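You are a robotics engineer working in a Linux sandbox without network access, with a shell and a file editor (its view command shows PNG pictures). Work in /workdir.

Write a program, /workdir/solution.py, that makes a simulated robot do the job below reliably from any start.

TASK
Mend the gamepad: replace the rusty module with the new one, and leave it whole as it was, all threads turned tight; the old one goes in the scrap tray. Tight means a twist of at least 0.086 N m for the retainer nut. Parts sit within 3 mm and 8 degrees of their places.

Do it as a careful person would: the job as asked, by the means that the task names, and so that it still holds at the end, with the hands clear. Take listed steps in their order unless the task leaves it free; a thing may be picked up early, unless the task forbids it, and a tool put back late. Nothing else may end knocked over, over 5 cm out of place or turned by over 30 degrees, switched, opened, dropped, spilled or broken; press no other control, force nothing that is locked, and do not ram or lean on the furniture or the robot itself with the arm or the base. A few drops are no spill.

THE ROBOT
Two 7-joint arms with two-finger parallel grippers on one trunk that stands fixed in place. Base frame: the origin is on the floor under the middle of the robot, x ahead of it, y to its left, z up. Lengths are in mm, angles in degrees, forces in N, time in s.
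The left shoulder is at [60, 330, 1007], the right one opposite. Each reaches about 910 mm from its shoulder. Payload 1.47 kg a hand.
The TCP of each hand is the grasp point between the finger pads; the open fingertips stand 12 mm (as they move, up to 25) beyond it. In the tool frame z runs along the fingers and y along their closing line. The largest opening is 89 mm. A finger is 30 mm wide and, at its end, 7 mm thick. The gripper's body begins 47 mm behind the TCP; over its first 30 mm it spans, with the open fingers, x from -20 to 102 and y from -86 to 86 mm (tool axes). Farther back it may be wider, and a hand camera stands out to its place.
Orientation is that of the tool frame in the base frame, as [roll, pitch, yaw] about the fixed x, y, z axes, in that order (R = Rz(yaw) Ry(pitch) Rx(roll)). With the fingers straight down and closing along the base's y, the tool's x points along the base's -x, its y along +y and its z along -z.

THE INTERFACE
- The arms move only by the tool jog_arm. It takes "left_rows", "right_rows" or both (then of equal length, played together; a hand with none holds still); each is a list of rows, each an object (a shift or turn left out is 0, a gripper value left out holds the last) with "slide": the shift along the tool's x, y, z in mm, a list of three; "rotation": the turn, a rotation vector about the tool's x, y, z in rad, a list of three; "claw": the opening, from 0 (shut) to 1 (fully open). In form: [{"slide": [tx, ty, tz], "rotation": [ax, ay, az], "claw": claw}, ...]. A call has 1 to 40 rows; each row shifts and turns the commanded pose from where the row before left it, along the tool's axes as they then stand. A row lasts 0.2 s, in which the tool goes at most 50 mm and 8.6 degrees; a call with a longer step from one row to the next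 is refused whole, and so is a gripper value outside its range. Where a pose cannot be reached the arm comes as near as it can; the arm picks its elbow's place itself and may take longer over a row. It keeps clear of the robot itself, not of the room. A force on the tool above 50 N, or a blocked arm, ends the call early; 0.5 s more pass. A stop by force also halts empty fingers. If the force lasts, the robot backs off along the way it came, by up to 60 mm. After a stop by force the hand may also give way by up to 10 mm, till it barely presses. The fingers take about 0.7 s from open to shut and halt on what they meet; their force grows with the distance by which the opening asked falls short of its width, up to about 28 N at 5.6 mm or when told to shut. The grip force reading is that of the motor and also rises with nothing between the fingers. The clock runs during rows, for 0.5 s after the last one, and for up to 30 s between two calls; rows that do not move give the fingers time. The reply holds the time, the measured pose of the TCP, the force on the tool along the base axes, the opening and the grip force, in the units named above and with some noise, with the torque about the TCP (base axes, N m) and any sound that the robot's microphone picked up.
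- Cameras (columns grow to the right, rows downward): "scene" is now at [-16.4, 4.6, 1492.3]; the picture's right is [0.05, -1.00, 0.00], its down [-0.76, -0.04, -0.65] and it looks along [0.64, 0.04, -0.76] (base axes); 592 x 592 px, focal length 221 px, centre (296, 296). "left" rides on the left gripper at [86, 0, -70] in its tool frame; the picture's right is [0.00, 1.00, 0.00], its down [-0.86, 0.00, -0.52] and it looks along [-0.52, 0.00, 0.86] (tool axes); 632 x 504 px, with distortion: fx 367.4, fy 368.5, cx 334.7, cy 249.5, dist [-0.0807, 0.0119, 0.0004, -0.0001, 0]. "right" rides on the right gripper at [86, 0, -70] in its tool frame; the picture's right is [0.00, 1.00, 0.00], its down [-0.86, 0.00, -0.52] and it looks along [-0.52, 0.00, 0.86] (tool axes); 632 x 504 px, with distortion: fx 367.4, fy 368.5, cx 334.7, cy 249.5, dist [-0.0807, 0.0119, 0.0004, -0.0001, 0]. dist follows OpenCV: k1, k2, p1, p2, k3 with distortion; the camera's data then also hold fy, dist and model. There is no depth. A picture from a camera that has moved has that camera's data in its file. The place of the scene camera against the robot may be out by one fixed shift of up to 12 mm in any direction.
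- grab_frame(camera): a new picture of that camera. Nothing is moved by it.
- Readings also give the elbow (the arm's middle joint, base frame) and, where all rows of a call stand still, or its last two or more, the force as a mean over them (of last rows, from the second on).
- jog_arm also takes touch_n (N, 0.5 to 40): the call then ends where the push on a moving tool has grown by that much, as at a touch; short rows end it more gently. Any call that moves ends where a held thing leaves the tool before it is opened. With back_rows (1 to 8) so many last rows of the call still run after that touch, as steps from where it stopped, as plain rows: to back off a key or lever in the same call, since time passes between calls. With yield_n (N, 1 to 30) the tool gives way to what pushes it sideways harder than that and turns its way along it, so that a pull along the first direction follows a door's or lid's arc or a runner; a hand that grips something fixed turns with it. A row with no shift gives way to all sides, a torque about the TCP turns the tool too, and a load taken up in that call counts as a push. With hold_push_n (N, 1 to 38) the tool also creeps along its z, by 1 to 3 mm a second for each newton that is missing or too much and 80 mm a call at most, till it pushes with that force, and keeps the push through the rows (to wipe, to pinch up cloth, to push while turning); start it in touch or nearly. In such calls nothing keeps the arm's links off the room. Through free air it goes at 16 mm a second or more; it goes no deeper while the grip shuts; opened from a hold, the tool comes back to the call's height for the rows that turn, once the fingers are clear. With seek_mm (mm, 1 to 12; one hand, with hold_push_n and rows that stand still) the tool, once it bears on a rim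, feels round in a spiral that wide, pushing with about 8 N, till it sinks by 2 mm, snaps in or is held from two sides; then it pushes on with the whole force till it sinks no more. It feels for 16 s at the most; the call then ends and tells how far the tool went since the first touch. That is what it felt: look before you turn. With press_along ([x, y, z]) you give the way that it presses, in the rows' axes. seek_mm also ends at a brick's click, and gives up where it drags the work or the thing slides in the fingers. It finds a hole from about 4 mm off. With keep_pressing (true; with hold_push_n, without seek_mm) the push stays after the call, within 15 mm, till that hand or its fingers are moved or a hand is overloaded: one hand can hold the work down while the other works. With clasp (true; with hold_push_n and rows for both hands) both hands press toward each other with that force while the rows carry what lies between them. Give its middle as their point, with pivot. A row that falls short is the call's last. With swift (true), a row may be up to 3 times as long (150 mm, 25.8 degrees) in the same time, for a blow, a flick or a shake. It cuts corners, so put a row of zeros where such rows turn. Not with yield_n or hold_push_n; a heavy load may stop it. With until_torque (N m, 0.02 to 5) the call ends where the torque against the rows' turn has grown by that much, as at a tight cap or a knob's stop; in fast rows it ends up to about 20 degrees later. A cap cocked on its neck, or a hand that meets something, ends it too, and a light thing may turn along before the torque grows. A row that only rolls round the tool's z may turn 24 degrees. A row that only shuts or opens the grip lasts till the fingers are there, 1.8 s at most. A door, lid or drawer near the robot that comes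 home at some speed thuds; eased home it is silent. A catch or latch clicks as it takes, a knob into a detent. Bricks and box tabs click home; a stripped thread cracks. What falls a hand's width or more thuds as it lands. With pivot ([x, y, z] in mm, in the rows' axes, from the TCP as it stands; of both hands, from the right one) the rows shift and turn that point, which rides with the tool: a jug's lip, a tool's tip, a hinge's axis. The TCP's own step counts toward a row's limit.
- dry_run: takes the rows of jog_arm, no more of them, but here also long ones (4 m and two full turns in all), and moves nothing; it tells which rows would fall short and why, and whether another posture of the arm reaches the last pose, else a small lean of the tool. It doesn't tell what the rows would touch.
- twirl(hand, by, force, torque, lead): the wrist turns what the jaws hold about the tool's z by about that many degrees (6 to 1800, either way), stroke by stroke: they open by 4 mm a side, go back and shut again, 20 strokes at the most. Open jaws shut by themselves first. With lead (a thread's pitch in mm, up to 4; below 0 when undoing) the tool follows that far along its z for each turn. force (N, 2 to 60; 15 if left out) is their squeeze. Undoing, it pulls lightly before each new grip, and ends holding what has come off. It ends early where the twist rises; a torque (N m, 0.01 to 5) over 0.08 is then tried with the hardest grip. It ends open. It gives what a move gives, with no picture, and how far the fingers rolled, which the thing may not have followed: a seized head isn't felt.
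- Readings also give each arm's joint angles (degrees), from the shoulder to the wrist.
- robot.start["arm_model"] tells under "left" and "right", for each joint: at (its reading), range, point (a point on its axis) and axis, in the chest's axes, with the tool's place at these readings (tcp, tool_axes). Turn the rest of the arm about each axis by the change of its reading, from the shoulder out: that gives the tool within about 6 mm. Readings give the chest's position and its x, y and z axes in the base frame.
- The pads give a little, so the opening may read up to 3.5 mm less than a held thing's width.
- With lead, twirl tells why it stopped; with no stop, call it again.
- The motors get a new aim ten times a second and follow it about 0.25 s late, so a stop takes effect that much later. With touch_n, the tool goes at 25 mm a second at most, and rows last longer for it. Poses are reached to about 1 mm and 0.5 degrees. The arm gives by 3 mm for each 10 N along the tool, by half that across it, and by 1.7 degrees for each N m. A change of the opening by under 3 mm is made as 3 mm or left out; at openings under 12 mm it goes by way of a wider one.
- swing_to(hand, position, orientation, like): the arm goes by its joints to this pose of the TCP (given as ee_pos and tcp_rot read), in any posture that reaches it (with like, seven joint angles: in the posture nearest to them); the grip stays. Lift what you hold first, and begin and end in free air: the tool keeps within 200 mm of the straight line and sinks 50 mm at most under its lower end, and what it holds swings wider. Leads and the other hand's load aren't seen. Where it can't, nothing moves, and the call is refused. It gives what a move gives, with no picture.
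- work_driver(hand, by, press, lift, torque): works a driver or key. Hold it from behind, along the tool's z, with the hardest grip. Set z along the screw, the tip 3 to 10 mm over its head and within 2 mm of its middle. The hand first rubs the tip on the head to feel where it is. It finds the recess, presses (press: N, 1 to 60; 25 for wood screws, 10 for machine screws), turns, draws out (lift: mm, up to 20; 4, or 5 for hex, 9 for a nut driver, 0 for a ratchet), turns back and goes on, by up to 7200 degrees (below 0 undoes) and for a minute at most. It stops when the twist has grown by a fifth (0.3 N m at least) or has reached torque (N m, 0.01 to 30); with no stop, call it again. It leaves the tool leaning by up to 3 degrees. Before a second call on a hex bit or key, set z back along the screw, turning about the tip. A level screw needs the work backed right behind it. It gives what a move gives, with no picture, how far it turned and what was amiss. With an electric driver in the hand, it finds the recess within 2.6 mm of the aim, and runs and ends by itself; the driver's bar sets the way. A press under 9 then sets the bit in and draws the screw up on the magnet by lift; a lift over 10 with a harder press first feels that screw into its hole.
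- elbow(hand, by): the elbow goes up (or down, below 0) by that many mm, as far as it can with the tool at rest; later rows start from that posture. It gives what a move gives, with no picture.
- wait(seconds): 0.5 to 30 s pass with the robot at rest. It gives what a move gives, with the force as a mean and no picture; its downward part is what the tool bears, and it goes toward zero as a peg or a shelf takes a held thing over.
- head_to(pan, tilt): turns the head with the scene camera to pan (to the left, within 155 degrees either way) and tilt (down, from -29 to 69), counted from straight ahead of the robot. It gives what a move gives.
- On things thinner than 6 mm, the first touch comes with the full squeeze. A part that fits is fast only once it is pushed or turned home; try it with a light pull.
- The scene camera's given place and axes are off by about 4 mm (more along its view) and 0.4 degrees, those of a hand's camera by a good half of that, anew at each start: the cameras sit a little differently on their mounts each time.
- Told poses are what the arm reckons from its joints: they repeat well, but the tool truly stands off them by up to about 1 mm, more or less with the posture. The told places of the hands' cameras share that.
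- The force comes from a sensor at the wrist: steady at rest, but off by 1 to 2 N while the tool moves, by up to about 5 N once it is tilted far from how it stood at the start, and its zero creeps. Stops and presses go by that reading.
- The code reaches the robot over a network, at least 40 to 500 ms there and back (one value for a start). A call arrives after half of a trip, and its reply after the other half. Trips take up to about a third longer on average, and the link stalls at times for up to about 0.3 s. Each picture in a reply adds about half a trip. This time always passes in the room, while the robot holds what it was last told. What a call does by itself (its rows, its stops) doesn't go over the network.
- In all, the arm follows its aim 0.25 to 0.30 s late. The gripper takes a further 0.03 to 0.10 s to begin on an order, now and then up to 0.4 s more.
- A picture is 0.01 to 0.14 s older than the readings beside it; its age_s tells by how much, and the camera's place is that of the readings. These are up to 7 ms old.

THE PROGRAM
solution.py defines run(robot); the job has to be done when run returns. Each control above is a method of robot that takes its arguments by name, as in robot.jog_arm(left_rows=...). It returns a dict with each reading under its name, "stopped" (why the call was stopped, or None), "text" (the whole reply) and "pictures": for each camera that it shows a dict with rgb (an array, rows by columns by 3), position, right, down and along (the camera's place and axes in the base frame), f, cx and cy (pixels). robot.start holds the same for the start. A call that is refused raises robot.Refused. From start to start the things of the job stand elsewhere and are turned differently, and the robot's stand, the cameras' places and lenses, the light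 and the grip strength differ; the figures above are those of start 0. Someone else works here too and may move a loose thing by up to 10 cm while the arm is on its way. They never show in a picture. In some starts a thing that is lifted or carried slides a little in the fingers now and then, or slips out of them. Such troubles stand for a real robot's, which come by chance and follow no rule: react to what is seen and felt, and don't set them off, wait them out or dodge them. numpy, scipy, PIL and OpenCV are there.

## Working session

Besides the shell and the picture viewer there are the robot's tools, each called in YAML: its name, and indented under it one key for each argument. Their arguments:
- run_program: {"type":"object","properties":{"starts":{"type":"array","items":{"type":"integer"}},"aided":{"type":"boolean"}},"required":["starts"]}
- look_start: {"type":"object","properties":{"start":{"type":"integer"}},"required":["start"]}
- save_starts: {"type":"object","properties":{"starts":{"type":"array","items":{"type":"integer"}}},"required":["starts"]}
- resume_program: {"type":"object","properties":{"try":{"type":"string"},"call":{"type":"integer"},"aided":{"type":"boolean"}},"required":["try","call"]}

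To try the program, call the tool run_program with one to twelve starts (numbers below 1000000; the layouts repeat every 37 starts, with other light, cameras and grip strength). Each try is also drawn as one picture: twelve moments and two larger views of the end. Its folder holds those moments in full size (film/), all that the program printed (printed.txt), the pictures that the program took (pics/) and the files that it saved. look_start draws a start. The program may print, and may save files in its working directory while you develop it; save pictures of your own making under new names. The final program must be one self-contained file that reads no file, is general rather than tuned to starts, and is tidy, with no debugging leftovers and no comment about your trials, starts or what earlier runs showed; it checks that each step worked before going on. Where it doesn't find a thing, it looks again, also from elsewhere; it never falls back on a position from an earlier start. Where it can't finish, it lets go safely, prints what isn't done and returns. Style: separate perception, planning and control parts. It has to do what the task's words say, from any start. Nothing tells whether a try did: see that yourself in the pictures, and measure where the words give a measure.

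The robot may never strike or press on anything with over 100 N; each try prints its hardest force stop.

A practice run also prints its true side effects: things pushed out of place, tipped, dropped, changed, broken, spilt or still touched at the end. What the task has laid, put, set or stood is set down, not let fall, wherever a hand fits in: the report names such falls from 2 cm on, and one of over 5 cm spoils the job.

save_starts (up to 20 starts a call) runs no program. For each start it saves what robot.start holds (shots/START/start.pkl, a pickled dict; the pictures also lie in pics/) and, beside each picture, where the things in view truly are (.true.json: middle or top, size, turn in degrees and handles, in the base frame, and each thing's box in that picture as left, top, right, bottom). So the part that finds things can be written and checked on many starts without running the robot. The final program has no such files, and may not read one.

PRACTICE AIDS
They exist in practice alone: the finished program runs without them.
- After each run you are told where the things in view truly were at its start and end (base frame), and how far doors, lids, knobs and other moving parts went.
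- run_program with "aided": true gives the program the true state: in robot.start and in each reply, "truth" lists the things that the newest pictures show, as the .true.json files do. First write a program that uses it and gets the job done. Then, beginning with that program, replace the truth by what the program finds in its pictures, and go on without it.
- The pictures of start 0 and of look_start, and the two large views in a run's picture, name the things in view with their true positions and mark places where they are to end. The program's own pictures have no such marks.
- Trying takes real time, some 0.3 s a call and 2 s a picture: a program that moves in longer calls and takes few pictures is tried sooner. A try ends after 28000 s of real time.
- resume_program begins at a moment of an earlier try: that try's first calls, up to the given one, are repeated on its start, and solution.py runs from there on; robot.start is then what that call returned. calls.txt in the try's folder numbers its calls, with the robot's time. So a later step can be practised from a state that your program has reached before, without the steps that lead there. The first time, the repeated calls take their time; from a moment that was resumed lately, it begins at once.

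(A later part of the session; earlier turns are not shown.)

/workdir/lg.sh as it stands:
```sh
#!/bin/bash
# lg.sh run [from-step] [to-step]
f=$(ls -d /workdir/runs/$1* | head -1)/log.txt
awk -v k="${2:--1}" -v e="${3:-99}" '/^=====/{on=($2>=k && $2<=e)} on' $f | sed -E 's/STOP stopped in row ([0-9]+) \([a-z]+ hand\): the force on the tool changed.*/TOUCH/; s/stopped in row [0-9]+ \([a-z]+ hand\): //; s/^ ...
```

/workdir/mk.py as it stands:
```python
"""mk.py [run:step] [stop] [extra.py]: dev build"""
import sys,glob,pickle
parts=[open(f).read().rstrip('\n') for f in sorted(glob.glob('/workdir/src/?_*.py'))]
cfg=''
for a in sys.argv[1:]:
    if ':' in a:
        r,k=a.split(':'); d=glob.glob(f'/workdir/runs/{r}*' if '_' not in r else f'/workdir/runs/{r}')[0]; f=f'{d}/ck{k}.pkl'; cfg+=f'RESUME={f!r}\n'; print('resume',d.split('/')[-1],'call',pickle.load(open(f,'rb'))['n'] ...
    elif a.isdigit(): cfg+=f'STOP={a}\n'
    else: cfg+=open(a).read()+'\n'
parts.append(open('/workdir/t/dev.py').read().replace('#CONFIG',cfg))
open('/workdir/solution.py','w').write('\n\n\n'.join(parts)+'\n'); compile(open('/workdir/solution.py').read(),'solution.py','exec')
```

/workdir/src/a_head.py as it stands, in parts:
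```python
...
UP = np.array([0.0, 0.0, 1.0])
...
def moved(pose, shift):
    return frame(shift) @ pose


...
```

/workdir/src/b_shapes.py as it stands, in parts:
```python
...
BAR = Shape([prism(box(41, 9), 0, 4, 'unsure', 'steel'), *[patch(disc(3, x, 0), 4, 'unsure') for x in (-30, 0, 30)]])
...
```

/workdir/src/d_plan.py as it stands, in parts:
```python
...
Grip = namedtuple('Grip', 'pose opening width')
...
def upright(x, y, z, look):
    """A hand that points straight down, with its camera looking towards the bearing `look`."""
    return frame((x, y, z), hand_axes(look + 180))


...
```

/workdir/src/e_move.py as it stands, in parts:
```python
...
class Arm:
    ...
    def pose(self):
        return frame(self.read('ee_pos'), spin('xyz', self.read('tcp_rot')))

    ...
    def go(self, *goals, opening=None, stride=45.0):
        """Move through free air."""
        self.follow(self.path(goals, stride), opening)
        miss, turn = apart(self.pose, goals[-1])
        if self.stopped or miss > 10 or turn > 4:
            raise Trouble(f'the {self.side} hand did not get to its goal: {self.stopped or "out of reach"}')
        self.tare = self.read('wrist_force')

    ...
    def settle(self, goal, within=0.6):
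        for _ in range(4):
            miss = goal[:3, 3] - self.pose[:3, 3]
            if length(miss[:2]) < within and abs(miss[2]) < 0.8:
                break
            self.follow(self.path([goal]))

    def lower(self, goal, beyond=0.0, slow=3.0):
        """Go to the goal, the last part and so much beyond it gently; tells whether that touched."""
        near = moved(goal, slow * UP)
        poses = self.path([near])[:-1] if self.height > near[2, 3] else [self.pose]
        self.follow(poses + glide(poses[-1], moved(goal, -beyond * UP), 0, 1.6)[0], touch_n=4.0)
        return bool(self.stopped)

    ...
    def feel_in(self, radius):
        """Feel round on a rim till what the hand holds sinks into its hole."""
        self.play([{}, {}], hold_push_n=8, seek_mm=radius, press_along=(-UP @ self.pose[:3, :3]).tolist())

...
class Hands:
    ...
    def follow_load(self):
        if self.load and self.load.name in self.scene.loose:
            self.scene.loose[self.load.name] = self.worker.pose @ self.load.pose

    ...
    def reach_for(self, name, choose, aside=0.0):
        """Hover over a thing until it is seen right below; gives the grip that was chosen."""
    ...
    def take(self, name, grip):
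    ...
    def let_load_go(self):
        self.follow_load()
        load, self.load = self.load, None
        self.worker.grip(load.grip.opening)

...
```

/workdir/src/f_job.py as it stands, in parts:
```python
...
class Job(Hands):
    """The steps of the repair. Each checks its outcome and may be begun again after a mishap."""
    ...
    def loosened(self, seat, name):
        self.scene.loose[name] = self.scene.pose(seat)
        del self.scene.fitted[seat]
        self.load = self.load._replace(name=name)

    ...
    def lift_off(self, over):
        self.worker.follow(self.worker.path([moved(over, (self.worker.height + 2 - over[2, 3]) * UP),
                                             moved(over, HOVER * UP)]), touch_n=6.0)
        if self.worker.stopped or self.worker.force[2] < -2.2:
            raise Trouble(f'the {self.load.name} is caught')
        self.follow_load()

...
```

```bash
cd /workdir; W=130 ./lg.sh 040_start9 17 18 | grep -v "press>\|let_up\|strain" | head -40;  W=130 ./lg.sh 040_start9 4 4 | grep -A8 "take>lower" | head -12
```

```text
===== 17 fit the right cap call 415
416 travel>go R [627.4 -2.8 822.6] F [-0.3 -0.1 0.5] Mz 0.03 w 30.0  q [36 46 -9 75 7 60 141] el 1175
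    see right cap [627.7  -3.3 740.2] -122.7 share 1.0 [-0.4 -0.2  0. ]
418 take>lower R [628.0 -3.1 770.6] F [-0.3 0.0 0.0] Mz 0.02 w 30.0  
420 take>grip R [627.9 -3.3 771.9] F [-0.3 -0.2 0.1] Mz 0.03 w 17.1  
      TRUE load right cap off(tool) [ 0.2 -0.8 -0.2] tilt 0 yaw -122.0 at [628.0 -4.0 761.0]
421 pick>shift R [627.3 -3.6 784.3] F [-0.1 0.2 0.0] Mz 0.03 w 17.1  
422 travel>go R [599.1 -150.3 868.5] F [-0.5 -0.1 0.4] Mz 0.02 w 17.1  q [19 24 -1 101 0 55 81] el 1252
    see pad [ 595.9 -119.1  740.2] -100.8 share 0.9 [0.8 0.1 0. ]
    see right cap [ 598.9 -150.1  836.8] -70.6 share 0.87 [-0.1  0.3  0. ]
424 offer>go R [599.0 -150.4 828.4] F [-0.4 0.0 -0.1] Mz 0.03 w 18.5  
      TRUE load right cap off(tool) [0.5 0.9 0.1] tilt 1 yaw -71.0 at [599.0 -151.0 801.0]
425 offer>lower R [599.5 -150.3 824.6] F [-0.5 0.1 -0.1] Mz 0.03 w 18.8 TOUCH
  proud 6.29 [0.31 0.21]
426 offer>feel_in R [599.1 -150.4 818.1] F [-0.3 -0.4 1.9] Mz 0.03 w 18.5 STOP it sank and bears again or is held fro the right to
  felt -0.20 [-0.08  0.11]
      TRUE new place thumb cap [599.0 -151.0 796.0] -72.0 tilt 0
427 let_load_go>grip R [599.2 -150.3 818.0] F [0.0 -0.2 0.4] Mz 0.04 w 30.0  
428 seated>go R [599.1 -150.2 868.1] F [-0.1 -0.2 0.4] Mz 0.03 w 30.0  
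429 travel>go R [599.8 -150.4 877.1] F [-0.2 0.0 0.1] Mz 0.02 w 0.0  q [19 24 -1 101 1 55 81] el 1254
    see pad [ 595.8 -119.   740.2] -100.8 share 0.9 [-0.1  0.2  0. ]
431 press_home>lower R [599.3 -149.7 829.9] F [-0.4 0.1 0.9] Mz 0.04 w 0.0 TOUCH
  thumb 2.0
436 press_home>press R [599.3 -149.9 828.4] F [-10.8 -4.3 41.5] Mz 0.06 w 0.0  heard: snap 
  pressed 0.5
439 press_home>go R [599.5 -150.4 878.2] F [-0.2 -0.2 0.2] Mz 0.04 w 0.0  
===== 18 fit the left cap call 439
440 travel>go R [645.0 -292.4 821.2] F [0.0 -0.4 0.3] Mz 0.03 w 30.0  q [-6 32 11 98 -8 51 -29] el 1227
    see left cap [ 644.5 -292.6  740.2] -102.3 share 1.0 [-0.2 -0.2  0. ]
442 take>lower R [644.5 -292.5 772.2] F [-0.1 0.0 0.2] Mz 0.04 w 30.0  
443 take>grip R [644.3 -292.7 772.3] F [-0.1 0.2 0.4] Mz 0.03 w 17.1  
      TRUE load left cap off(tool) [-1.1  1.  -0.4] tilt 0 yaw -104.0 at [644.0 -294.0 760.0]
444 pick>shift R [644.1 -292.7 783.5] F [-0.2 -0.1 0.1] Mz 0.02 w 17.1  
445 travel>go R [609.2 -90.8 869.0] F [-0.3 -0.3 0.2] Mz 0.04 w 17.1  q [11 31 15 92 -9 58 -10] el 1233
    see pad [ 595.8 -118.9  740.2] -100.8 share 0.8 [0.  0.1 0. ]
    see left cap [609.8 -92.  836.9] -100.8 share 0.88 [ 0.3 -1.4  0. ]
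      TRUE load left cap off(tool) [-0.2 -0.6 -0.3] tilt 0 yaw -102.0 at [610.0 -91.0 805.0]
447 offer>go R [610.1 -90.1 828.6] F [-0.2 0.0 0.3] Mz 0.03 w 18.5  
      TRUE load left cap off(tool) [-0.3 -0.2 -0.8] tilt 3 yaw -104.0 at [610.0 -91.0 802.0]
448 offer>lower R [609.9 -89.7 825.1] F [-0.2 -0.6 -0.2] Mz 0.03 w 18.8 TOUCH
67 take>lower R [612.1 -95.3 818.1] F [-0.1 -0.2 -0.2] Mz 0.01 w 28.8  
69 take>grip R [611.7 -96.0 818.1] F [-0.1 0.4 0.5] Mz 0.0 w 18.8  
      TRUE load left cap off(tool) [-0.3  1.  -0.2] tilt 0 yaw -102.0 at [612.0 -97.0 795.0]
70 strain>shift R [611.7 -96.0 818.1] F [4.3 2.7 -9.3] Mz 0.0 w 18.8  
71 strain>shift R [611.8 -96.0 818.1] F [5.6 3.4 -16.3] Mz 0.02 w 18.8  
72 strain>shift R [611.9 -95.9 818.1] F [2.2 2.1 -17.3] Mz 0.02 w 18.8  
      TRUE load left cap off(tool) [-0.5  1.3 -0.7] tilt 3 yaw -103.0 at [617.0 -95.0 812.0]
73 strain>shift R [616.7 -93.6 834.6] F [0.2 0.0 -0.1] Mz 0.0 w 18.8  heard: pop 
74 pull_off>lift_off R [611.4 -95.5 867.8] F [-0.1 0.2 -0.2] Mz 0.0 w 18.8  
```

```bash
cd /workdir; cat > t/x4.py <<'EOF'
_steps=Job.steps
def deep(self,n):
    w=self.worker; g=Grip(upright(0,0,DEPTH,180),28,18)
    self.reach_for('bar',lambda:g); goal=self.scene.pose('bar')@g.pose
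    for i in range(n):
        LOG('--- carry',i)
        self.take('bar',g); self.loosened('bar','bar'); start=w.pose
        try:
            self.lift_off(start); up=w.pose; side=moved(up,-70*self.scene.pose('pad')[:3,1])
            w.go(side,moved(side,-25*UP)); self.readings['x']=0; self.follow_load(); w.go(side,up); 
            w.go(moved(start,29*UP)); w.settle(moved(start,29*UP),.5); w.lower(start,beyond=2,slow=29); LOG('  down',w.height-start[2,3])
            if w.height>start[2,3]+8: w.feel_in(3)
            self.let_load_go(); self.scene.fitted['bar']=BAR; del self.scene.loose['bar']; w.go(moved(start,10*UP))
        except Trouble as e: LOG('MISHAP',e); print(i,e); return
def steps(self): return _steps(self)[:9]+[('deep',partial(deep,self,30))]
Job.steps=steps
DEPTH=18.0
EOF
python3 mk.py 040_start16:9 t/x4.py
```

```text
resume 040_start16 call 156
```

```bash
cd /workdir && wc -l src/*.py t/*.py && cat src/a_head.py src/b_shapes.py
```

```text
   86 src/a_head.py
  237 src/b_shapes.py
  373 src/c_see.py
  315 src/d_plan.py
  288 src/e_move.py
  337 src/f_job.py
   71 t/dev.py
    7 t/ed.py
   10 t/survey.py
   18 t/x1.py
   10 t/x2.py
   18 t/x3.py
   17 t/x4.py
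 1787 total
"""Mend the gamepad: swap its rusty stick module for the new one.

The right hand does the work and carries the camera that is used; the left hand holds the pad
down while parts are pulled off. The file has four parts: the shapes of the things, perception,
planning and control; the steps of the job follow at the end. Units are mm, degrees and N.
"""
from collections import namedtuple
from copy import copy
from functools import cached_property, lru_cache, partial
from itertools import islice, product

import cv2
import numpy as np
from scipy import ndimage
from scipy.optimize import least_squares
from scipy.spatial.transform import Rotation

UP = np.array([0.0, 0.0, 1.0])


class Trouble(Exception):
    """A step did not work out."""


class Slip(Trouble):
    """The hand has lost what it held."""


def spin(axis, degrees):
    return Rotation.from_euler(axis, degrees, degrees=True).as_matrix()


def frame(place=(0, 0, 0), axes=None):
    pose = np.eye(4)
    pose[:3, 3] = place
    if axes is not None:
        pose[:3, :3] = axes
    return pose


def flat(x, y, z, yaw=0.0):
    return frame((x, y, z), spin('z', yaw))


def moved(pose, shift):
    return frame(shift) @ pose


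def carry(pose, points):
    return np.asarray(points, float) @ pose[:3, :3].T + pose[:3, 3]


def inverse(pose):
    return np.linalg.inv(pose)


def bearing(vector):
    return np.degrees(np.arctan2(vector[1], vector[0]))


def heading(degrees):
    return np.array([np.cos(np.radians(degrees)), np.sin(np.radians(degrees)), 0.0])


def yaw_of(pose):
    return bearing(pose[:3, 0])


def wrap(degrees, period=360.0):
    return (degrees + period / 2) % period - period / 2


def length(vector):
    return float(np.linalg.norm(vector))


def unit(vector):
    return np.asarray(vector, float) / length(vector)


def apart(a, b):
    """Distance and angle between two poses."""
    turn = Rotation.from_matrix(a[:3, :3].T @ b[:3, :3]).magnitude()
    return length(a[:3, 3] - b[:3, 3]), np.degrees(turn)


# ======================================================================================
# Shapes: each thing is a set of convex solids, with its origin in the middle of its foot
# ======================================================================================

# Colour, and how far it swings with the light and towards white with glare.
PAINTS = {
    'wood': ((140, 100, 64), 0.25, 25), 'teal': ((35, 135, 120), 0.25, 25),
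    'black': ((38, 36, 36), 0.3, 10), 'cream': ((215, 205, 180), 0.12, 8),
    'grey': ((76, 77, 82), 0.25, 12), 'board': ((32, 95, 40), 0.25, 10),
    'steel': ((170, 168, 164), 0.25, 10), 'brass': ((195, 160, 50), 0.25, 10),
    'green': ((55, 175, 70), 0.25, 10), 'rust': ((135, 70, 38), 0.3, 10),
    'red': ((160, 18, 18), 0.25, 10), 'mirror': ((115, 90, 65), 0.5, 45),
    'unsure': ((0, 0, 0), 0, 0)}
PAINT = {name: number for number, name in enumerate(PAINTS)}


def box(half_x, half_y, x=0.0, y=0.0):
    return np.array([(1, 1), (-1, 1), (-1, -1), (1, -1)]) * (half_x, half_y) + (x, y)


def disc(radius, x=0.0, y=0.0):
    angles = np.linspace(0, 2 * np.pi, 28 if radius > 5 else 16, endpoint=False)
    return radius * np.c_[np.cos(angles), np.sin(angles)] + (x, y)


def prism(outline, low, high, side, ends=None, taper=1.0, pose=np.eye(4)):
    """A convex solid over an outline that runs anticlockwise."""
    middle = outline.mean(0)
    top = middle + (outline - middle) * taper
    ones = np.ones(len(outline))
    return (carry(pose, np.c_[outline, low * ones]), carry(pose, np.c_[top, high * ones]),
            PAINT[side], PAINT[ends or side])


def patch(outline, height, paint, pose=np.eye(4)):
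    return prism(outline, height - 0.1, height + 0.05, paint, pose=pose)


class Shape:
    """Convex solids, kept as bounding planes for ray casting and as points along their edges."""

    def __init__(self, solids, spacing=1.2):
        self.solids = solids
        self.corners = np.vstack([np.vstack(solid[:2]) for solid in solids])
        self.middle = (self.corners.min(0) + self.corners.max(0)) / 2
        self.radius = np.linalg.norm(self.corners - self.middle, axis=1).max()
        planes, paints, edges, self.firsts = [], [], [], []
        for low, high, side, ends in solids:
            count, first = len(low), len(planes)
            axis = unit(np.cross(low[1] - low[0], low[2] - low[1]))
            self.firsts.append(first)
            for i in range(count):
                j = (i + 1) % count
                normal = unit(np.cross(low[j] - low[i], high[i] - low[i]))
                planes.append((*normal, normal @ low[i]))
                edges += [(low[i], low[j], first + i, first + count),
                          (high[i], high[j], first + i, first + count + 1),
                          (low[j], high[j], first + i, first + j)]
            planes += [(*-axis, -axis @ low[0]), (*axis, axis @ high[0])]
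            paints += [side] * count + [ends] * 2
        self.planes, self.paints = np.array(planes), np.array(paints)
        self.owner = np.searchsorted(self.firsts, np.arange(len(planes)), 'right') - 1
        points, tangents, faces = [], [], []
        for start, end, *pair in edges:
            count = max(1, round(length(end - start) / spacing))
            points += [start + (end - start) * (k + 0.5) / count for k in range(count)]
            tangents += [unit(end - start)] * count
            faces += [pair] * count
        self.points, self.tangents, self.faces = map(np.array, (points, tangents, faces))

    def centre(self, paint):
        """The middle of the solids that bear this paint."""
        corners = np.vstack([np.vstack(solid[:2]) for solid in self.solids if PAINT[paint] in solid[2:]])
        return (corners.min(0) + corners.max(0)) / 2

    def cast(self, eye, rays):
        """Distance to, and paint of, what each unit ray meets first."""
        depth, paint = np.full(len(rays), np.inf), np.zeros(len(rays), int)
        offset = self.middle - eye
        near = np.flatnonzero(offset @ offset - (rays @ offset) ** 2 < self.radius ** 2)
        if len(near):
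            slope = self.planes[:, :3] @ rays[near].T
            slope[np.abs(slope) < 1e-9] = 1e-9
            reach = (self.planes[:, 3] - self.planes[:, :3] @ eye)[:, None] / slope
            entries = np.where(slope < 0, reach, -np.inf)
            enter = np.maximum.reduceat(entries, self.firsts)
            leave = np.minimum.reduceat(np.where(slope > 0, reach, np.inf), self.firsts)
            enter[(enter > leave) | (enter < 0)] = np.inf
            depth[near] = enter.min(0)
            met = self.owner[:, None] == enter.argmin(0)
            paint[near] = self.paints[np.where(met, entries, -np.inf).argmax(0)]
        return depth, paint

    def contour(self, eye):
        """Edge points where the outline or a change of paint may show from the eye."""
        facing = (self.planes[:, :3] @ eye > self.planes[:, 3])[self.faces]
        paints = self.paints[self.faces]
        shown = (facing[:, 0] != facing[:, 1]) | (facing[:, 0] & (paints[:, 0] != paints[:, 1]))
        return self.points[shown], self.tangents[shown]


# The gamepad's own axes: x to its right, y to its back, z up from the bench.
HALF_OUTLINE = np.array([
    (31, -11), (35, -11.5), (38, -13), (41, -16.5), (52.5, -37.3), (55.5, -41.6), (59, -44.1), (63, -45.5),
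    (67.5, -45.5), (72, -44.3), (75.7, -42.1), (79.4, -38.9), (82.3, -34.4), (83.4, -29), (82.5, -20),
    (75.9, 25.5), (74.9, 31), (73.2, 35.9), (70, 40.6), (65.8, 44.1), (61, 46.2), (55, 47)])


def casing(inset, low, high, side, ends):
    """The gamepad's outline, split into convex solids."""
    def mirrored(points):
        return points[::-1] * (-1, 1)

    ahead = np.gradient(HALF_OUTLINE, axis=0)
    half = HALF_OUTLINE - inset * ahead[:, ::-1] * (1, -1) / np.linalg.norm(ahead, axis=1, keepdims=True)
    pieces = [half[3:]] + [half[[k, k + 1, -1]] for k in range(3)]
    pieces += [mirrored(piece) for piece in pieces] + [np.vstack([half[[0, -1]], mirrored(half[[0, -1]])])]
    return [prism(piece, low, high, side, ends) for piece in pieces]


def module(metal, lid, mark, lying=False):
    """A stick module; its metal sides mirror the bench, but for the one that faces up when it lies."""
    sides = [frame(axes=spin('xz', (90, turn))) for turn in (0, 90, 180, 270)]
    return Shape([prism(box(10, 10), 0, 14, metal, lid), patch(disc(7.4), 14, mark),
                  *[patch(box(10, 7, 0, 7), 10, lid, side) for side in sides[3:] if lying],
                  *[patch(box(6, 3.5, 0, 7.5), 10.05, mark, side) for side in sides],
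                  prism(disc(2.5), 14, 38.5, 'black'), prism(disc(2.5), 38.5, 40, 'black', taper=0.5)], 0.8)


BODY = Shape([
    *casing(0.6, 2.9, 12.2, 'black', 'black'), prism(box(62, 22, 0, 17), 12.2, 14.4, 'unsure', 'board'),
    prism(box(30, 1, 0, 42), 12, 17, 'black'), prism(box(14, 1, 0, -6.5), 12, 17, 'black'),
    prism(box(12, 2.5, 45, 46), 4, 12, 'unsure'), prism(box(12, 2.5, -45, 46), 4, 12, 'unsure'),
    prism(disc(3.2, -55, 28), 14, 52, 'unsure'), prism(disc(3.6, 0, 9), 14, 40, 'unsure'),
    *[prism(box(9, 1.2, 0, 11.6), 14, 17.3, 'grey', pose=flat(x, 9, 0, turn))
      for x in (-30, 30) for turn in (0, 90, 180, 270)]])
SHELL = Shape([
    *casing(0, 0, 32, 'teal', 'teal'),
    *[prism(disc(3.9, 55 + x, 28 + y), 32, 33.5, 'cream') for x, y in ((9, 0), (-9, 0), (0, 9), (0, -9))],
    *[prism(box(3.75, 1.8, x, 33), 32, 32.75, 'black') for x in (-12, 12)],
    *[patch(disc(6, x, 9), 32, 'black') for x in (-30, 30)], patch(disc(3.5, -55, 28), 32, 'unsure')])
CAP = Shape([prism(disc(11), 0, 1.6, 'black'), prism(disc(5.5), 1.6, 11.4, 'black'),
             prism(disc(9.45), 11.4, 16.4, 'black')], 0.8)
CROSS = Shape([prism(box(11.3, 3.9), 0, 10, 'grey'), prism(box(3.9, 11.3), 0, 10, 'grey')], 0.8)
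NUT = Shape([prism(disc(8.5), 0, 10, 'brass'), patch(disc(2.6), 10, 'unsure')], 0.8)
BAR = Shape([prism(box(41, 9), 0, 4, 'unsure', 'steel'), *[patch(disc(3, x, 0), 4, 'unsure') for x in (-30, 0, 30)]])
SOUND_MODULE, RUSTY_MODULE = module('mirror', 'steel', 'green'), module('unsure', 'rust', 'rust')
LYING_MODULE = module('mirror', 'steel', 'green', lying=True)
TRAY = Shape([prism(box(54, 39), 0, 4, 'red'),
              *[prism(box(55, 2.5, 0, y), 0, 22, 'red') for y in (-37.5, 37.5)],
              *[prism(box(2.5, 40, x, 0), 0, 22, 'red') for x in (-52.5, 52.5)]], 2.5)

# For each thing: its shape, the paint that gives it away, and the turn after which it looks the same.
KINDS = {'pad': (BODY, 'teal', 360), 'tray': (TRAY, 'red', 180), 'shell': (SHELL, 'teal', 360),
         'cap': (CAP, 'black', 0), 'cross': (CROSS, 'grey', 90), 'nut': (NUT, 'brass', 0),
         'bar': (BAR, 'steel', 180), 'module': (SOUND_MODULE, 'green', 90)}
SEATS = {'left module': flat(-30, 9, 14), 'right module': flat(30, 9, 14), 'bar': flat(0, 9, 28),
         'nut': flat(0, 9, 32), 'shell': flat(0, 0, 14), 'cross': flat(-55, 28, 46.2),
         'left cap': flat(-30, 9, 46.4), 'right cap': flat(30, 9, 46.4)}
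ON_ITS_SIDE = frame((-7, 0, 10), spin('y', 90))


def kind(name):
    return name.split()[-1]


@lru_cache
def assembly(parts):
    """The gamepad with these (name, shape) parts in their seats, less what the shell hides."""
    solids = list(BODY.solids)
    for name, shape in parts:
        solids += [(carry(SEATS[name], low), carry(SEATS[name], high), *paints) for low, high, *paints in shape.solids]
    if 'shell' in dict(parts):
        solids = [solid for solid in solids if not 14 < solid[1][:, 2].max() < 45]
    return Shape(solids, 1.6)


def hand_boxes(opening):
    """The hand as boxes (pose in the tool frame, half sizes); the fingers come first."""
    def between(low, high):
        return frame(np.add(low, high) / 2), np.abs(np.subtract(high, low)) / 2

    half, tip = opening / 2, fingertip(opening)
    boxes = []
    for sign in (1, -1):
        boxes += [between((-15.5, sign * half, tip - 42), (15.5, sign * (half + 6.5), tip)),
                  between((-10, sign * half, tip - 42), (10, sign * (half + 13), tip - 8)),
                  between((-13, sign * max(half - 8, 0), -50), (13, sign * (half + 14), tip - 40)),
                  (frame((0, sign * (half + 28.5), tip - 56), spin('x', -sign * 33.7)), np.array([13, 26.5, 7]))]
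    return boxes + [between(*corners) for corners in (
        ((-25, -50, -80), (30, 50, -43)), ((-38, -50, -190), (38, 50, -80)), ((-58, -20, -120), (-33, 20, -82)),
        ((74, -13, -97), (110, 13, -65)), ((36, -5, -124), (80, 5, -88)), ((-45, -45, -290), (45, 45, -190)))]


def fingertip(opening):
    """How far the fingertips stand beyond the TCP."""
    return np.interp(opening, (0, 20, 40, 55, 70, 89), (24.9, 25.7, 24.6, 22.6, 19.2, 12.7))


@lru_cache
def hand_shape(opening, count=None):
    return Shape([prism(box(x, y), -z, z, 'unsure', pose=pose) for pose, (x, y, z) in hand_boxes(opening)[:count]], 50)


@lru_cache
def hand_points(opening):
    """Points all over the hand, closer together on the fingers."""
    clouds = []
    for pose, half in hand_boxes(opening):
        spacing = 10 if pose[2, 3] > -45 else 22
        grid = np.stack(np.meshgrid(*[np.linspace(-h, h, int(2 * h / spacing) + 2) for h in half]), -1).reshape(-1, 3)
        clouds.append(carry(pose, grid[(np.abs(grid) > half - 0.01).any(1)]))
    return np.vstack(clouds)


def arm_joints(pose, shoulder, elbow=None):
    """Where the hand's root, the wrist and the elbow are; an elbow that is not given is taken to point up."""
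    root, axis = carry(pose, -247 * UP), pose[:3, 2]
    wrist, bend = root, elbow
    for _ in range(3):
        if elbow is None:
            way, span = unit(shoulder - wrist), np.clip(length(shoulder - wrist), 100, 648)
            along = (span ** 2 + 351 ** 2 - 298 ** 2) / (2 * span)
            bend = wrist + along * way + np.sqrt(351 ** 2 - along ** 2) * unit(UP - way[2] * way)
        wrist = root + 76 * unit(bend - root - axis * (axis @ (bend - root)) + 1e-6)
    return root, wrist, bend


BALL = np.vstack([np.c_[disc(1) * np.sqrt(1 - z * z), np.full(16, z)] for z in (-0.95, -0.6, 0, 0.6, 0.95)])


def arm_points(pose, opening, shoulder, elbow=None):
    """Points over a hand at a pose, and over the links of its arm."""
    joints = [*arm_joints(pose, shoulder, elbow), shoulder]
    links = [(np.linspace(start, end, count)[:, None] + radius * BALL).reshape(-1, 3)
             for start, end, count, radius in zip(joints, joints[1:], (3, 12, 6), (55, 80, 70))]
    return np.vstack([carry(pose, hand_points(round(opening))), *links])
```

```bash
cd /workdir && cat t/x4.py && cat src/f_job.py
```

```text
_steps=Job.steps
def deep(self,n):
    w=self.worker; g=Grip(upright(0,0,DEPTH,180),28,18)
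    self.reach_for('bar',lambda:g); goal=self.scene.pose('bar')@g.pose
    for i in range(n):
        LOG('--- carry',i)
        self.take('bar',g); self.loosened('bar','bar'); start=w.pose
        try:
            self.lift_off(start); up=w.pose; side=moved(up,-70*self.scene.pose('pad')[:3,1])
            w.go(side,moved(side,-25*UP)); self.readings['x']=0; self.follow_load(); w.go(side,up); 
            w.go(moved(start,29*UP)); w.settle(moved(start,29*UP),.5); w.lower(start,beyond=2,slow=29); LOG('  down',w.height-start[2,3])
            if w.height>start[2,3]+8: w.feel_in(3)
            self.let_load_go(); self.scene.fitted['bar']=BAR; del self.scene.loose['bar']; w.go(moved(start,10*UP))
        except Trouble as e: LOG('MISHAP',e); print(i,e); return
def steps(self): return _steps(self)[:9]+[('deep',partial(deep,self,30))]
Job.steps=steps
DEPTH=18.0
# ======================================================================================
# The job
# ======================================================================================

class Job(Hands):
    """The steps of the repair. Each checks its outcome and may be begun again after a mishap."""

    def survey(self):
        for arm in (self.holder, self.worker):
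            arm.go(moved(arm.pose, max(0.0, 1110 - arm.height) * UP))
        self.holder.go(self.RESTS['left'], opening=0)
        scene, views = self.scene, [self.look_down(x, y) for x, y in self.STATIONS]
        scene.balance(views)
        scene.chart(views)
        for name in ('pad', 'tray', 'new module'):
            if not scene.search(views, name):
                raise Trouble(f'the {name} is nowhere in sight')
        scene.chart(views)

    def move_pad(self, pose):
        height = 14.0 if 'shell' in self.scene.fitted else -3.0

        def grips():
            space = Space(self.scene, ['pad'], margin=5)
            return [grip for grip in standing_grips('pad', height) if self.planner.suits(pose @ grip.pose, grip.opening, space)]

        self.pick('pad', grips)
        self.home = getattr(self, 'home', moved(self.scene.pose('pad'), (self.scene.top - self.scene.pose('pad')[2, 3]) * UP))
        self.set_down(pose)

    def place_pad(self):
        """Put the pad where both hands can work on it, first clearing the new module away if need be."""
        pose, scene = self.planner.work_pose('new module'), self.scene
        self.planner.reserve(pose)
        if not Space(scene, ['pad'], margin=14).clears(carry(pose, BODY.points)):
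            self.stand_module()
        self.move_pad(pose)

    def gauge(self):
        """Feel how high the bench is, and learn from the pad how the camera sits on the hand."""
        scene, worker, goal = self.scene, self.worker, self.planner.bare_spot()
        self.travel(worker, moved(goal, 40 * UP), 0)
        if not worker.lower(goal, beyond=25, slow=10):
            raise Trouble('the bench was not felt')
        scene.level(worker.height - fingertip(0))
        views = []
        for pose in self.planner.viewpoints(carry(scene.pose('pad'), (0, 10, 20))):
            self.travel(worker, pose, WIDEST)
            views.append(self.look())
        scene.stage(views, 'pad')
        mount, pose, share = calibrate(views, scene.shape('pad'), scene.pose('pad'), scene.mount)
        if share < 0.5 or len(views) < 3:
            raise Trouble('the views of the pad do not agree')
        scene.mount, scene.loose['pad'] = mount, pose

    def park(self, next_grips=None, rest=np.eye(4)):
        name = self.load.name
        find = partial(self.planner.parking, name, self.load.grip, next_grips or standing_grips(name), rest)
        try:
            pose = find(self.holder.points)
        except Trouble:
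            self.send_holder_home()
            pose = find()
        self.set_down(pose)
        self.planner.claims.pop(name, None)

    def stand_module(self):
        name = 'new module'
        for _ in range(5):
            if not self.scene.lies(name):
                return self.planner.claim(name, self.scene.pose(name))
            if self.planner.choose(name, tipping_grips(), self.worker.pose):
                self.pick(name, tipping_grips)
                self.park()
                self.locate(name)
            else:
                self.pick(name, low_grips)
                self.park(tipping_grips(), ON_ITS_SIDE)
        raise Trouble('the new module does not stand up')

    def loosened(self, seat, name):
        self.scene.loose[name] = self.scene.pose(seat)
        del self.scene.fitted[seat]
        self.load = self.load._replace(name=name)

    def pull_off(self, seat, name):
        planner, grip = self.planner, grip_for(seat)
        if not any(self.holding is hold for hold in HOLDS[seat]):
            hold = planner.hold(seat, self.scene.pose('pad'), planner.spaces('pad'))
            if hold is None:
                raise Trouble('the left hand cannot get at the pad')
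            self.bring_holder(hold)
            self.reach_for(seat, lambda: grip)
            self.bear_down(hold)
        self.take(seat, self.reach_for(seat, lambda: grip))
        if self.holder.force[2] < 25:
            self.holder.press()
        over = self.worker.pose
        if not self.worker.pull(33):
            raise Trouble(f'the {name} did not come loose')
        self.loosened(seat, name)
        planner.to_pull.discard(seat)
        planner.claim_work(self.scene.pose('pad'))
        if seat == 'shell':
            self.let_pad_go()
            axis, homewards = bearing(-self.holder.pose[:3, 2]), bearing(self.holder.shoulder - self.holder.pose[:3, 3])
            self.holder.shift(110 * heading(axis + np.clip(wrap(homewards - axis), -25, 15)))
        self.lift_off(over)

    def lift_off(self, over):
        self.worker.follow(self.worker.path([moved(over, (self.worker.height + 2 - over[2, 3]) * UP),
                                             moved(over, HOVER * UP)]), touch_n=6.0)
        if self.worker.stopped or self.worker.force[2] < -2.2:
            raise Trouble(f'the {self.load.name} is caught')
        self.follow_load()

    def take_off(self, name):
        if name in self.scene.fitted:
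            self.pull_off(name, name)
            self.park()

    def nut_grip(self, roll, height):
        return grip_for('nut')._replace(pose=upright(0, 0, height, self.nut_look(roll)))

    def unscrew(self):
        if 'nut' not in self.scene.fitted:
            return
        self.send_holder_home()
        worker = self.worker
        grip = self.reach_for('nut', lambda: self.nut_grip(-STROKE / 2, 28))
        self.take('nut', grip)
        start = worker.pose
        for stroke in range(16):
            trial = 4.0 * (stroke >= 5)
            worker.play([row(inverse(worker.pose) @ start), {'claw': 0}, row(frame(3 * UP)),
                         *rolling(-STROKE, PITCH), row(frame(-(3 + trial) * UP)), {}])
            if trial and worker.force[2] > -1.2 and worker.height > start[2, 3] + 2.5:
                break
            worker.play([row(frame(trial * UP)), {}, {'claw': grip.opening / WIDEST}, *rolling(STROKE)])
        else:
            raise Trouble('the nut does not come off')
        self.loosened('nut', 'nut')
        self.lift_off(worker.pose)
        self.locate('pad')
        self.park()

    def nut_look(self, roll):
        """The bearing, in the pad's axes, of a hand rolled so far from the middle of its range."""
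        return bearing(self.worker.shoulder - self.scene.pose('nut')[:3, 3]) + roll - yaw_of(self.scene.pose('pad'))

    def lift_bar(self):
        if 'bar' not in self.scene.fitted:
            return
        self.take('bar', self.reach_for('bar', lambda: grip_for('bar')))
        self.loosened('bar', 'bar')
        self.lift_off(self.worker.pose)
        self.park()

    def find_rust(self):
        self.travel(self.worker, moved(self.scene.pose('pad') @ SEATS['bar'] @ grip_for('bar').pose, 90 * UP), WIDEST)
        view = self.look()
        self.scene.track(view, 'pad')
        green = {}
        for seat in ('left module', 'right module'):
            lid = carry(self.scene.pose(seat), np.c_[disc(5.5), np.full(28, 14)])
            red, leaf, _ = np.median(view.sample(view.project(lid)), 0)
            green[seat] = leaf > red
        if sum(green.values()) != 1:
            raise Trouble('it is not clear which module is rusty')
        self.rusty = min(green, key=green.get)
        self.scene.fitted[self.rusty] = RUSTY_MODULE
        self.planner.to_pull = {self.rusty}

    def scrap_module(self):
        if self.rusty in self.scene.fitted:
            self.pull_off(self.rusty, 'old module')
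        else:
            self.pick('old module', lambda: standing_grips('old module'))
        self.send_holder_home()
        self.travel(self.worker, moved(self.planner.drop_point(self.load.grip) @ inverse(self.load.pose), 70 * UP))
        self.locate('tray')
        self.set_down(self.planner.drop_point(self.load.grip))

    def seat_grip(self, seat):
        """The hand's pose on the pad that has its load in the seat, turned most nearly as usual."""
        poses = [SEATS[seat] @ turn @ inverse(self.load.pose) for turn in turns(seat)]
        return Grip(min(poses, key=lambda pose: apart(pose, SEATS[seat] @ grip_for(seat).pose)[1]), None, None)

    def check_load(self):
        name = self.load.name
        taken = self.scene.pose(name)
        if self.scene.track(self.view, name):
            if apart(taken, self.scene.pose(name))[0] > 3:
                raise Trouble(f'the {name} has slid in the fingers')
            self.load = self.load._replace(pose=inverse(self.worker.pose) @ self.scene.pose(name))

    def offer(self, name, seat):
        """Bring a part over its seat and lower it till it bears; gives the hand's pose for the part home."""
        worker, entry = self.worker, ENTRIES[kind(seat)]
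        self.pick(name, lambda: standing_grips(name))
        self.reach_for('pad', lambda: self.seat_grip(seat), 90 if seat == 'shell' else 0)
        self.check_load()
        goal = self.scene.pose('pad') @ self.seat_grip(seat).pose
        above = moved(goal, (entry + 2.5) * UP)
        worker.go(moved(goal, HOVER * UP), above, stride=20.0)
        worker.settle(above, 0.5)
        worker.sounds = ''
        worker.lower(goal, beyond=4, slow=entry + 5)
        LOG('  proud', worker.height - goal[2, 3], (worker.pose - goal)[:2, 3])
        if worker.height > goal[2, 3] + PROUD[kind(seat)]:
            worker.feel_in(3)
            LOG('  felt', worker.height - goal[2, 3], (worker.pose - goal)[:2, 3])
        return goal

    def seated(self, seat):
        name = self.load.name
        self.let_load_go()
        self.scene.fitted[seat] = self.scene.shape(name)
        del self.scene.loose[name]
        self.planner.claims.pop(name, None)
        self.worker.go(moved(self.worker.pose, HOVER * UP))

    def press_home(self, seat):
        """Press on a part in its seat with the shut hand; tells whether it lies as low as it should."""
        worker = self.worker
        thumb = self.reach_for(seat, lambda: thumb_for(seat))
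        goal = self.scene.pose(seat) @ thumb.pose
        worker.lower(goal, beyond=4, slow=8)
        LOG('  thumb', worker.height - goal[2, 3])
        worker.press()
        LOG('  pressed', worker.height - goal[2, 3])
        proud = worker.height - goal[2, 3]
        worker.let_up()
        worker.go(moved(goal, HOVER * UP))
        return proud < 1.5

    def push_on(self, name, seat):
        worker = self.worker
        if seat not in self.scene.fitted:
            self.offer(name, seat)
            self.seated(seat)
        if not (self.press_home(seat) and worker.sounds.count('snap') > worker.sounds.count('pop')):
            self.take(seat, self.reach_for(seat, lambda: grip_for(seat)))
            if not worker.tug():
                self.loosened(seat, name)
                raise Trouble(f'the {name} did not click home')
            self.let_load_go()
            worker.go(moved(worker.pose, HOVER * UP))

    def fit_module(self):
        self.push_on('new module', self.rusty)
        if not self.press_home('left module' if self.rusty == 'right module' else 'right module'):
            raise Trouble('the sound module stands proud')

    def lay_bar(self):
        goal = self.offer('bar', 'bar')
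        if self.worker.height > goal[2, 3] + 2:
            raise Trouble('the bar does not lie on the modules')
        self.seated('bar')

    def screw_on(self):
        """Turn the nut down in short steps, bearing on it so that the pad does not turn along."""
        worker, twist = self.worker, 0.0
        if 'nut' not in self.scene.fitted:
            self.offer('nut', 'nut')
            self.seated('nut')
        grip = self.reach_for('nut', lambda: self.nut_grip(STROKE / 2, 29))
        start = self.scene.pose('nut') @ grip.pose
        if worker.lower(start):
            raise Trouble('the hand met something on its way to the nut')
        for _ in range(14):
            idle, turned = worker.twist, 0.0
            worker.play([row(inverse(worker.pose) @ start), {'claw': 0}, row(frame(4 * UP))])
            while turned < STROKE - 5 and twist < TIGHT:
                step = min(STROKE - turned, 27.0 if twist < 0.035 else 8.0)
                worker.play(rolling(step, PITCH, 10))
                turned, twist = turned + step, worker.twist - idle
            worker.play([row(frame(-4 * UP)), {'claw': grip.opening / WIDEST}, *rolling(-turned * (twist < TIGHT))])
            if twist >= TIGHT:
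                return worker.go(moved(worker.pose, HOVER * UP))
        raise Trouble('the nut does not get tight')

    def put_back(self):
        miss, turn = apart(self.scene.pose('pad'), self.home)
        if miss > 20 or turn > 12:
            self.move_pad(self.home)
        self.locate('pad')
        self.travel(self.worker, self.RESTS['right'])

    def recover(self):
        """After a mishap: free both hands, and stand whatever was being carried on the bench."""
        worker, scene, name = self.worker, self.scene, self.load and self.load.name
        worker.let_up()
        self.follow_load()
        if name not in scene.loose or self.slipped or worker.width < 5:
            self.load = None
            worker.grip(worker.width + 10)
        worker.shift(HOVER * UP, 10.0)
        self.send_holder_home()
        if self.load and name == 'pad':
            self.set_down(self.planner.work_pose())
        elif self.load:
            self.park()
        elif name in scene.loose:
            x, y = scene.loose[name][:2, 3]
            scene.loose[name] = flat(x, y, scene.top, yaw_of(scene.loose[name]))
            self.look_down(x, y, 1000)
            self.locate(name)

    def persist(self, step):
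        """Do a step, beginning it again after a mishap."""
        for attempt in range(4):
            try:
                if attempt:
                    self.recover()
                return step()
            except Trouble as trouble:
                print(f'Mishap: {trouble}.')
                LOG('MISHAP', trouble); self.look()
                self.slipped = isinstance(trouble, Slip)
        raise Trouble('it went wrong four times')

    def steps(self):
        return [('find the things', self.survey), ('gauge the bench', self.gauge), ('put the pad to hand', self.place_pad),
                ('stand the new module up', self.stand_module),
                *[(f'take off the {name}', partial(self.take_off, name)) for name in ('left cap', 'right cap', 'cross', 'shell')],
                ('unscrew the nut', self.unscrew), ('lift off the bar', self.lift_bar),
                ('find the rusty module', self.find_rust), ('scrap the rusty module', self.scrap_module),
                ('fit the new module', self.fit_module), ('lay the bar on', self.lay_bar),
                ('screw the nut on', self.screw_on),
                *[(f'fit the {name}', partial(self.push_on, name, name)) for name in ('shell', 'cross', 'right cap', 'left cap')],
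                ('put the pad back', self.put_back)]


STROKE, PITCH, TIGHT = 270.0, 0.8, 0.13
ENTRIES = {'module': 3.3, 'bar': 26, 'nut': 8, 'shell': 10, 'cross': 6, 'cap': 7.6}
PROUD = {'module': 2.4, 'bar': 2, 'nut': 6.5, 'shell': 4, 'cross': 4, 'cap': 5}
```

resume_program:
  try: "040_start16"
  call: 156
  aided: true

```text
start 16: the program ran to its end; ended at 996 s after 312 calls; force stops 0; side effects: none; picture: runs/043_start16/film.png
truly, at the start (base frame, mm): gamepad body middle [541.0, -127.0, 766.0], turned -59.0 degrees; module middle [734.0, -53.0, 750.0], turned 81.0 degrees; top shell middle [541.0, -127.0, 770.0], turned -59.0 degrees; direction cross middle [537.0, -66.0, 791.0], turned -59.0 degrees; thumb cap middle [533.0, -97.0, 795.0], turned -59.0 degrees; thumb cap middle [565.0, -148.0, 795.0], turned -59.0 degrees; scrap tray top [379.0, -163.0, 744.0], turned 9.0 degrees; leaflet middle [425.0, 104.0, 873.0], turned 0.0 degrees; scrap tray middle [379.0, -163.0, 751.0], turned 9.0 degrees; pulley sheave middle [395.0, 285.0, 749.0], turned 180.0 degrees; pulley sheave middle [490.0, 285.0, 749.0], turned 180.0 degrees; flanged bearing middle [433.0, 370.0, 748.0], turned 180.0 degrees; flanged bearing middle [495.0, 370.0, 748.0], turned 180.0 degrees
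truly, at the end (base frame, mm): gamepad body middle [597.0, -170.0, 766.0], turned -65.0 degrees; retainer bar middle [605.0, -166.0, 770.0], turned -66.0 degrees; module middle [685.0, -255.0, 760.0], turned -98.0 degrees; module middle [617.0, -193.0, 774.0], turned -65.0 degrees; retainer nut middle [526.0, -68.0, 745.0], turned -62.0 degrees; top shell middle [748.0, -147.0, 756.0], turned -108.0 degrees; direction cross middle [685.0, -155.0, 745.0], turned -89.0 degrees; thumb cap middle [661.0, -107.0, 748.0], turned -110.0 degrees; thumb cap middle [741.0, -275.0, 748.0], turned 12.0 degrees; rusty module middle [592.0, -139.0, 774.0], turned -65.0 degrees; scrap tray top [379.0, -163.0, 744.0], turned 9.0 degrees; scrap tray middle [379.0, -163.0, 751.0], turned 9.0 degrees; leaflet middle [423.0, 108.0, 873.0], turned -1.0 degrees; knurled nut middle [420.0, 445.0, 747.0], turned -180.0 degrees; flanged bearing middle [433.0, 370.0, 748.0], turned 180.0 degrees; knurled nut middle [490.0, 445.0, 747.0], turned -180.0 degrees
done to step 10
```

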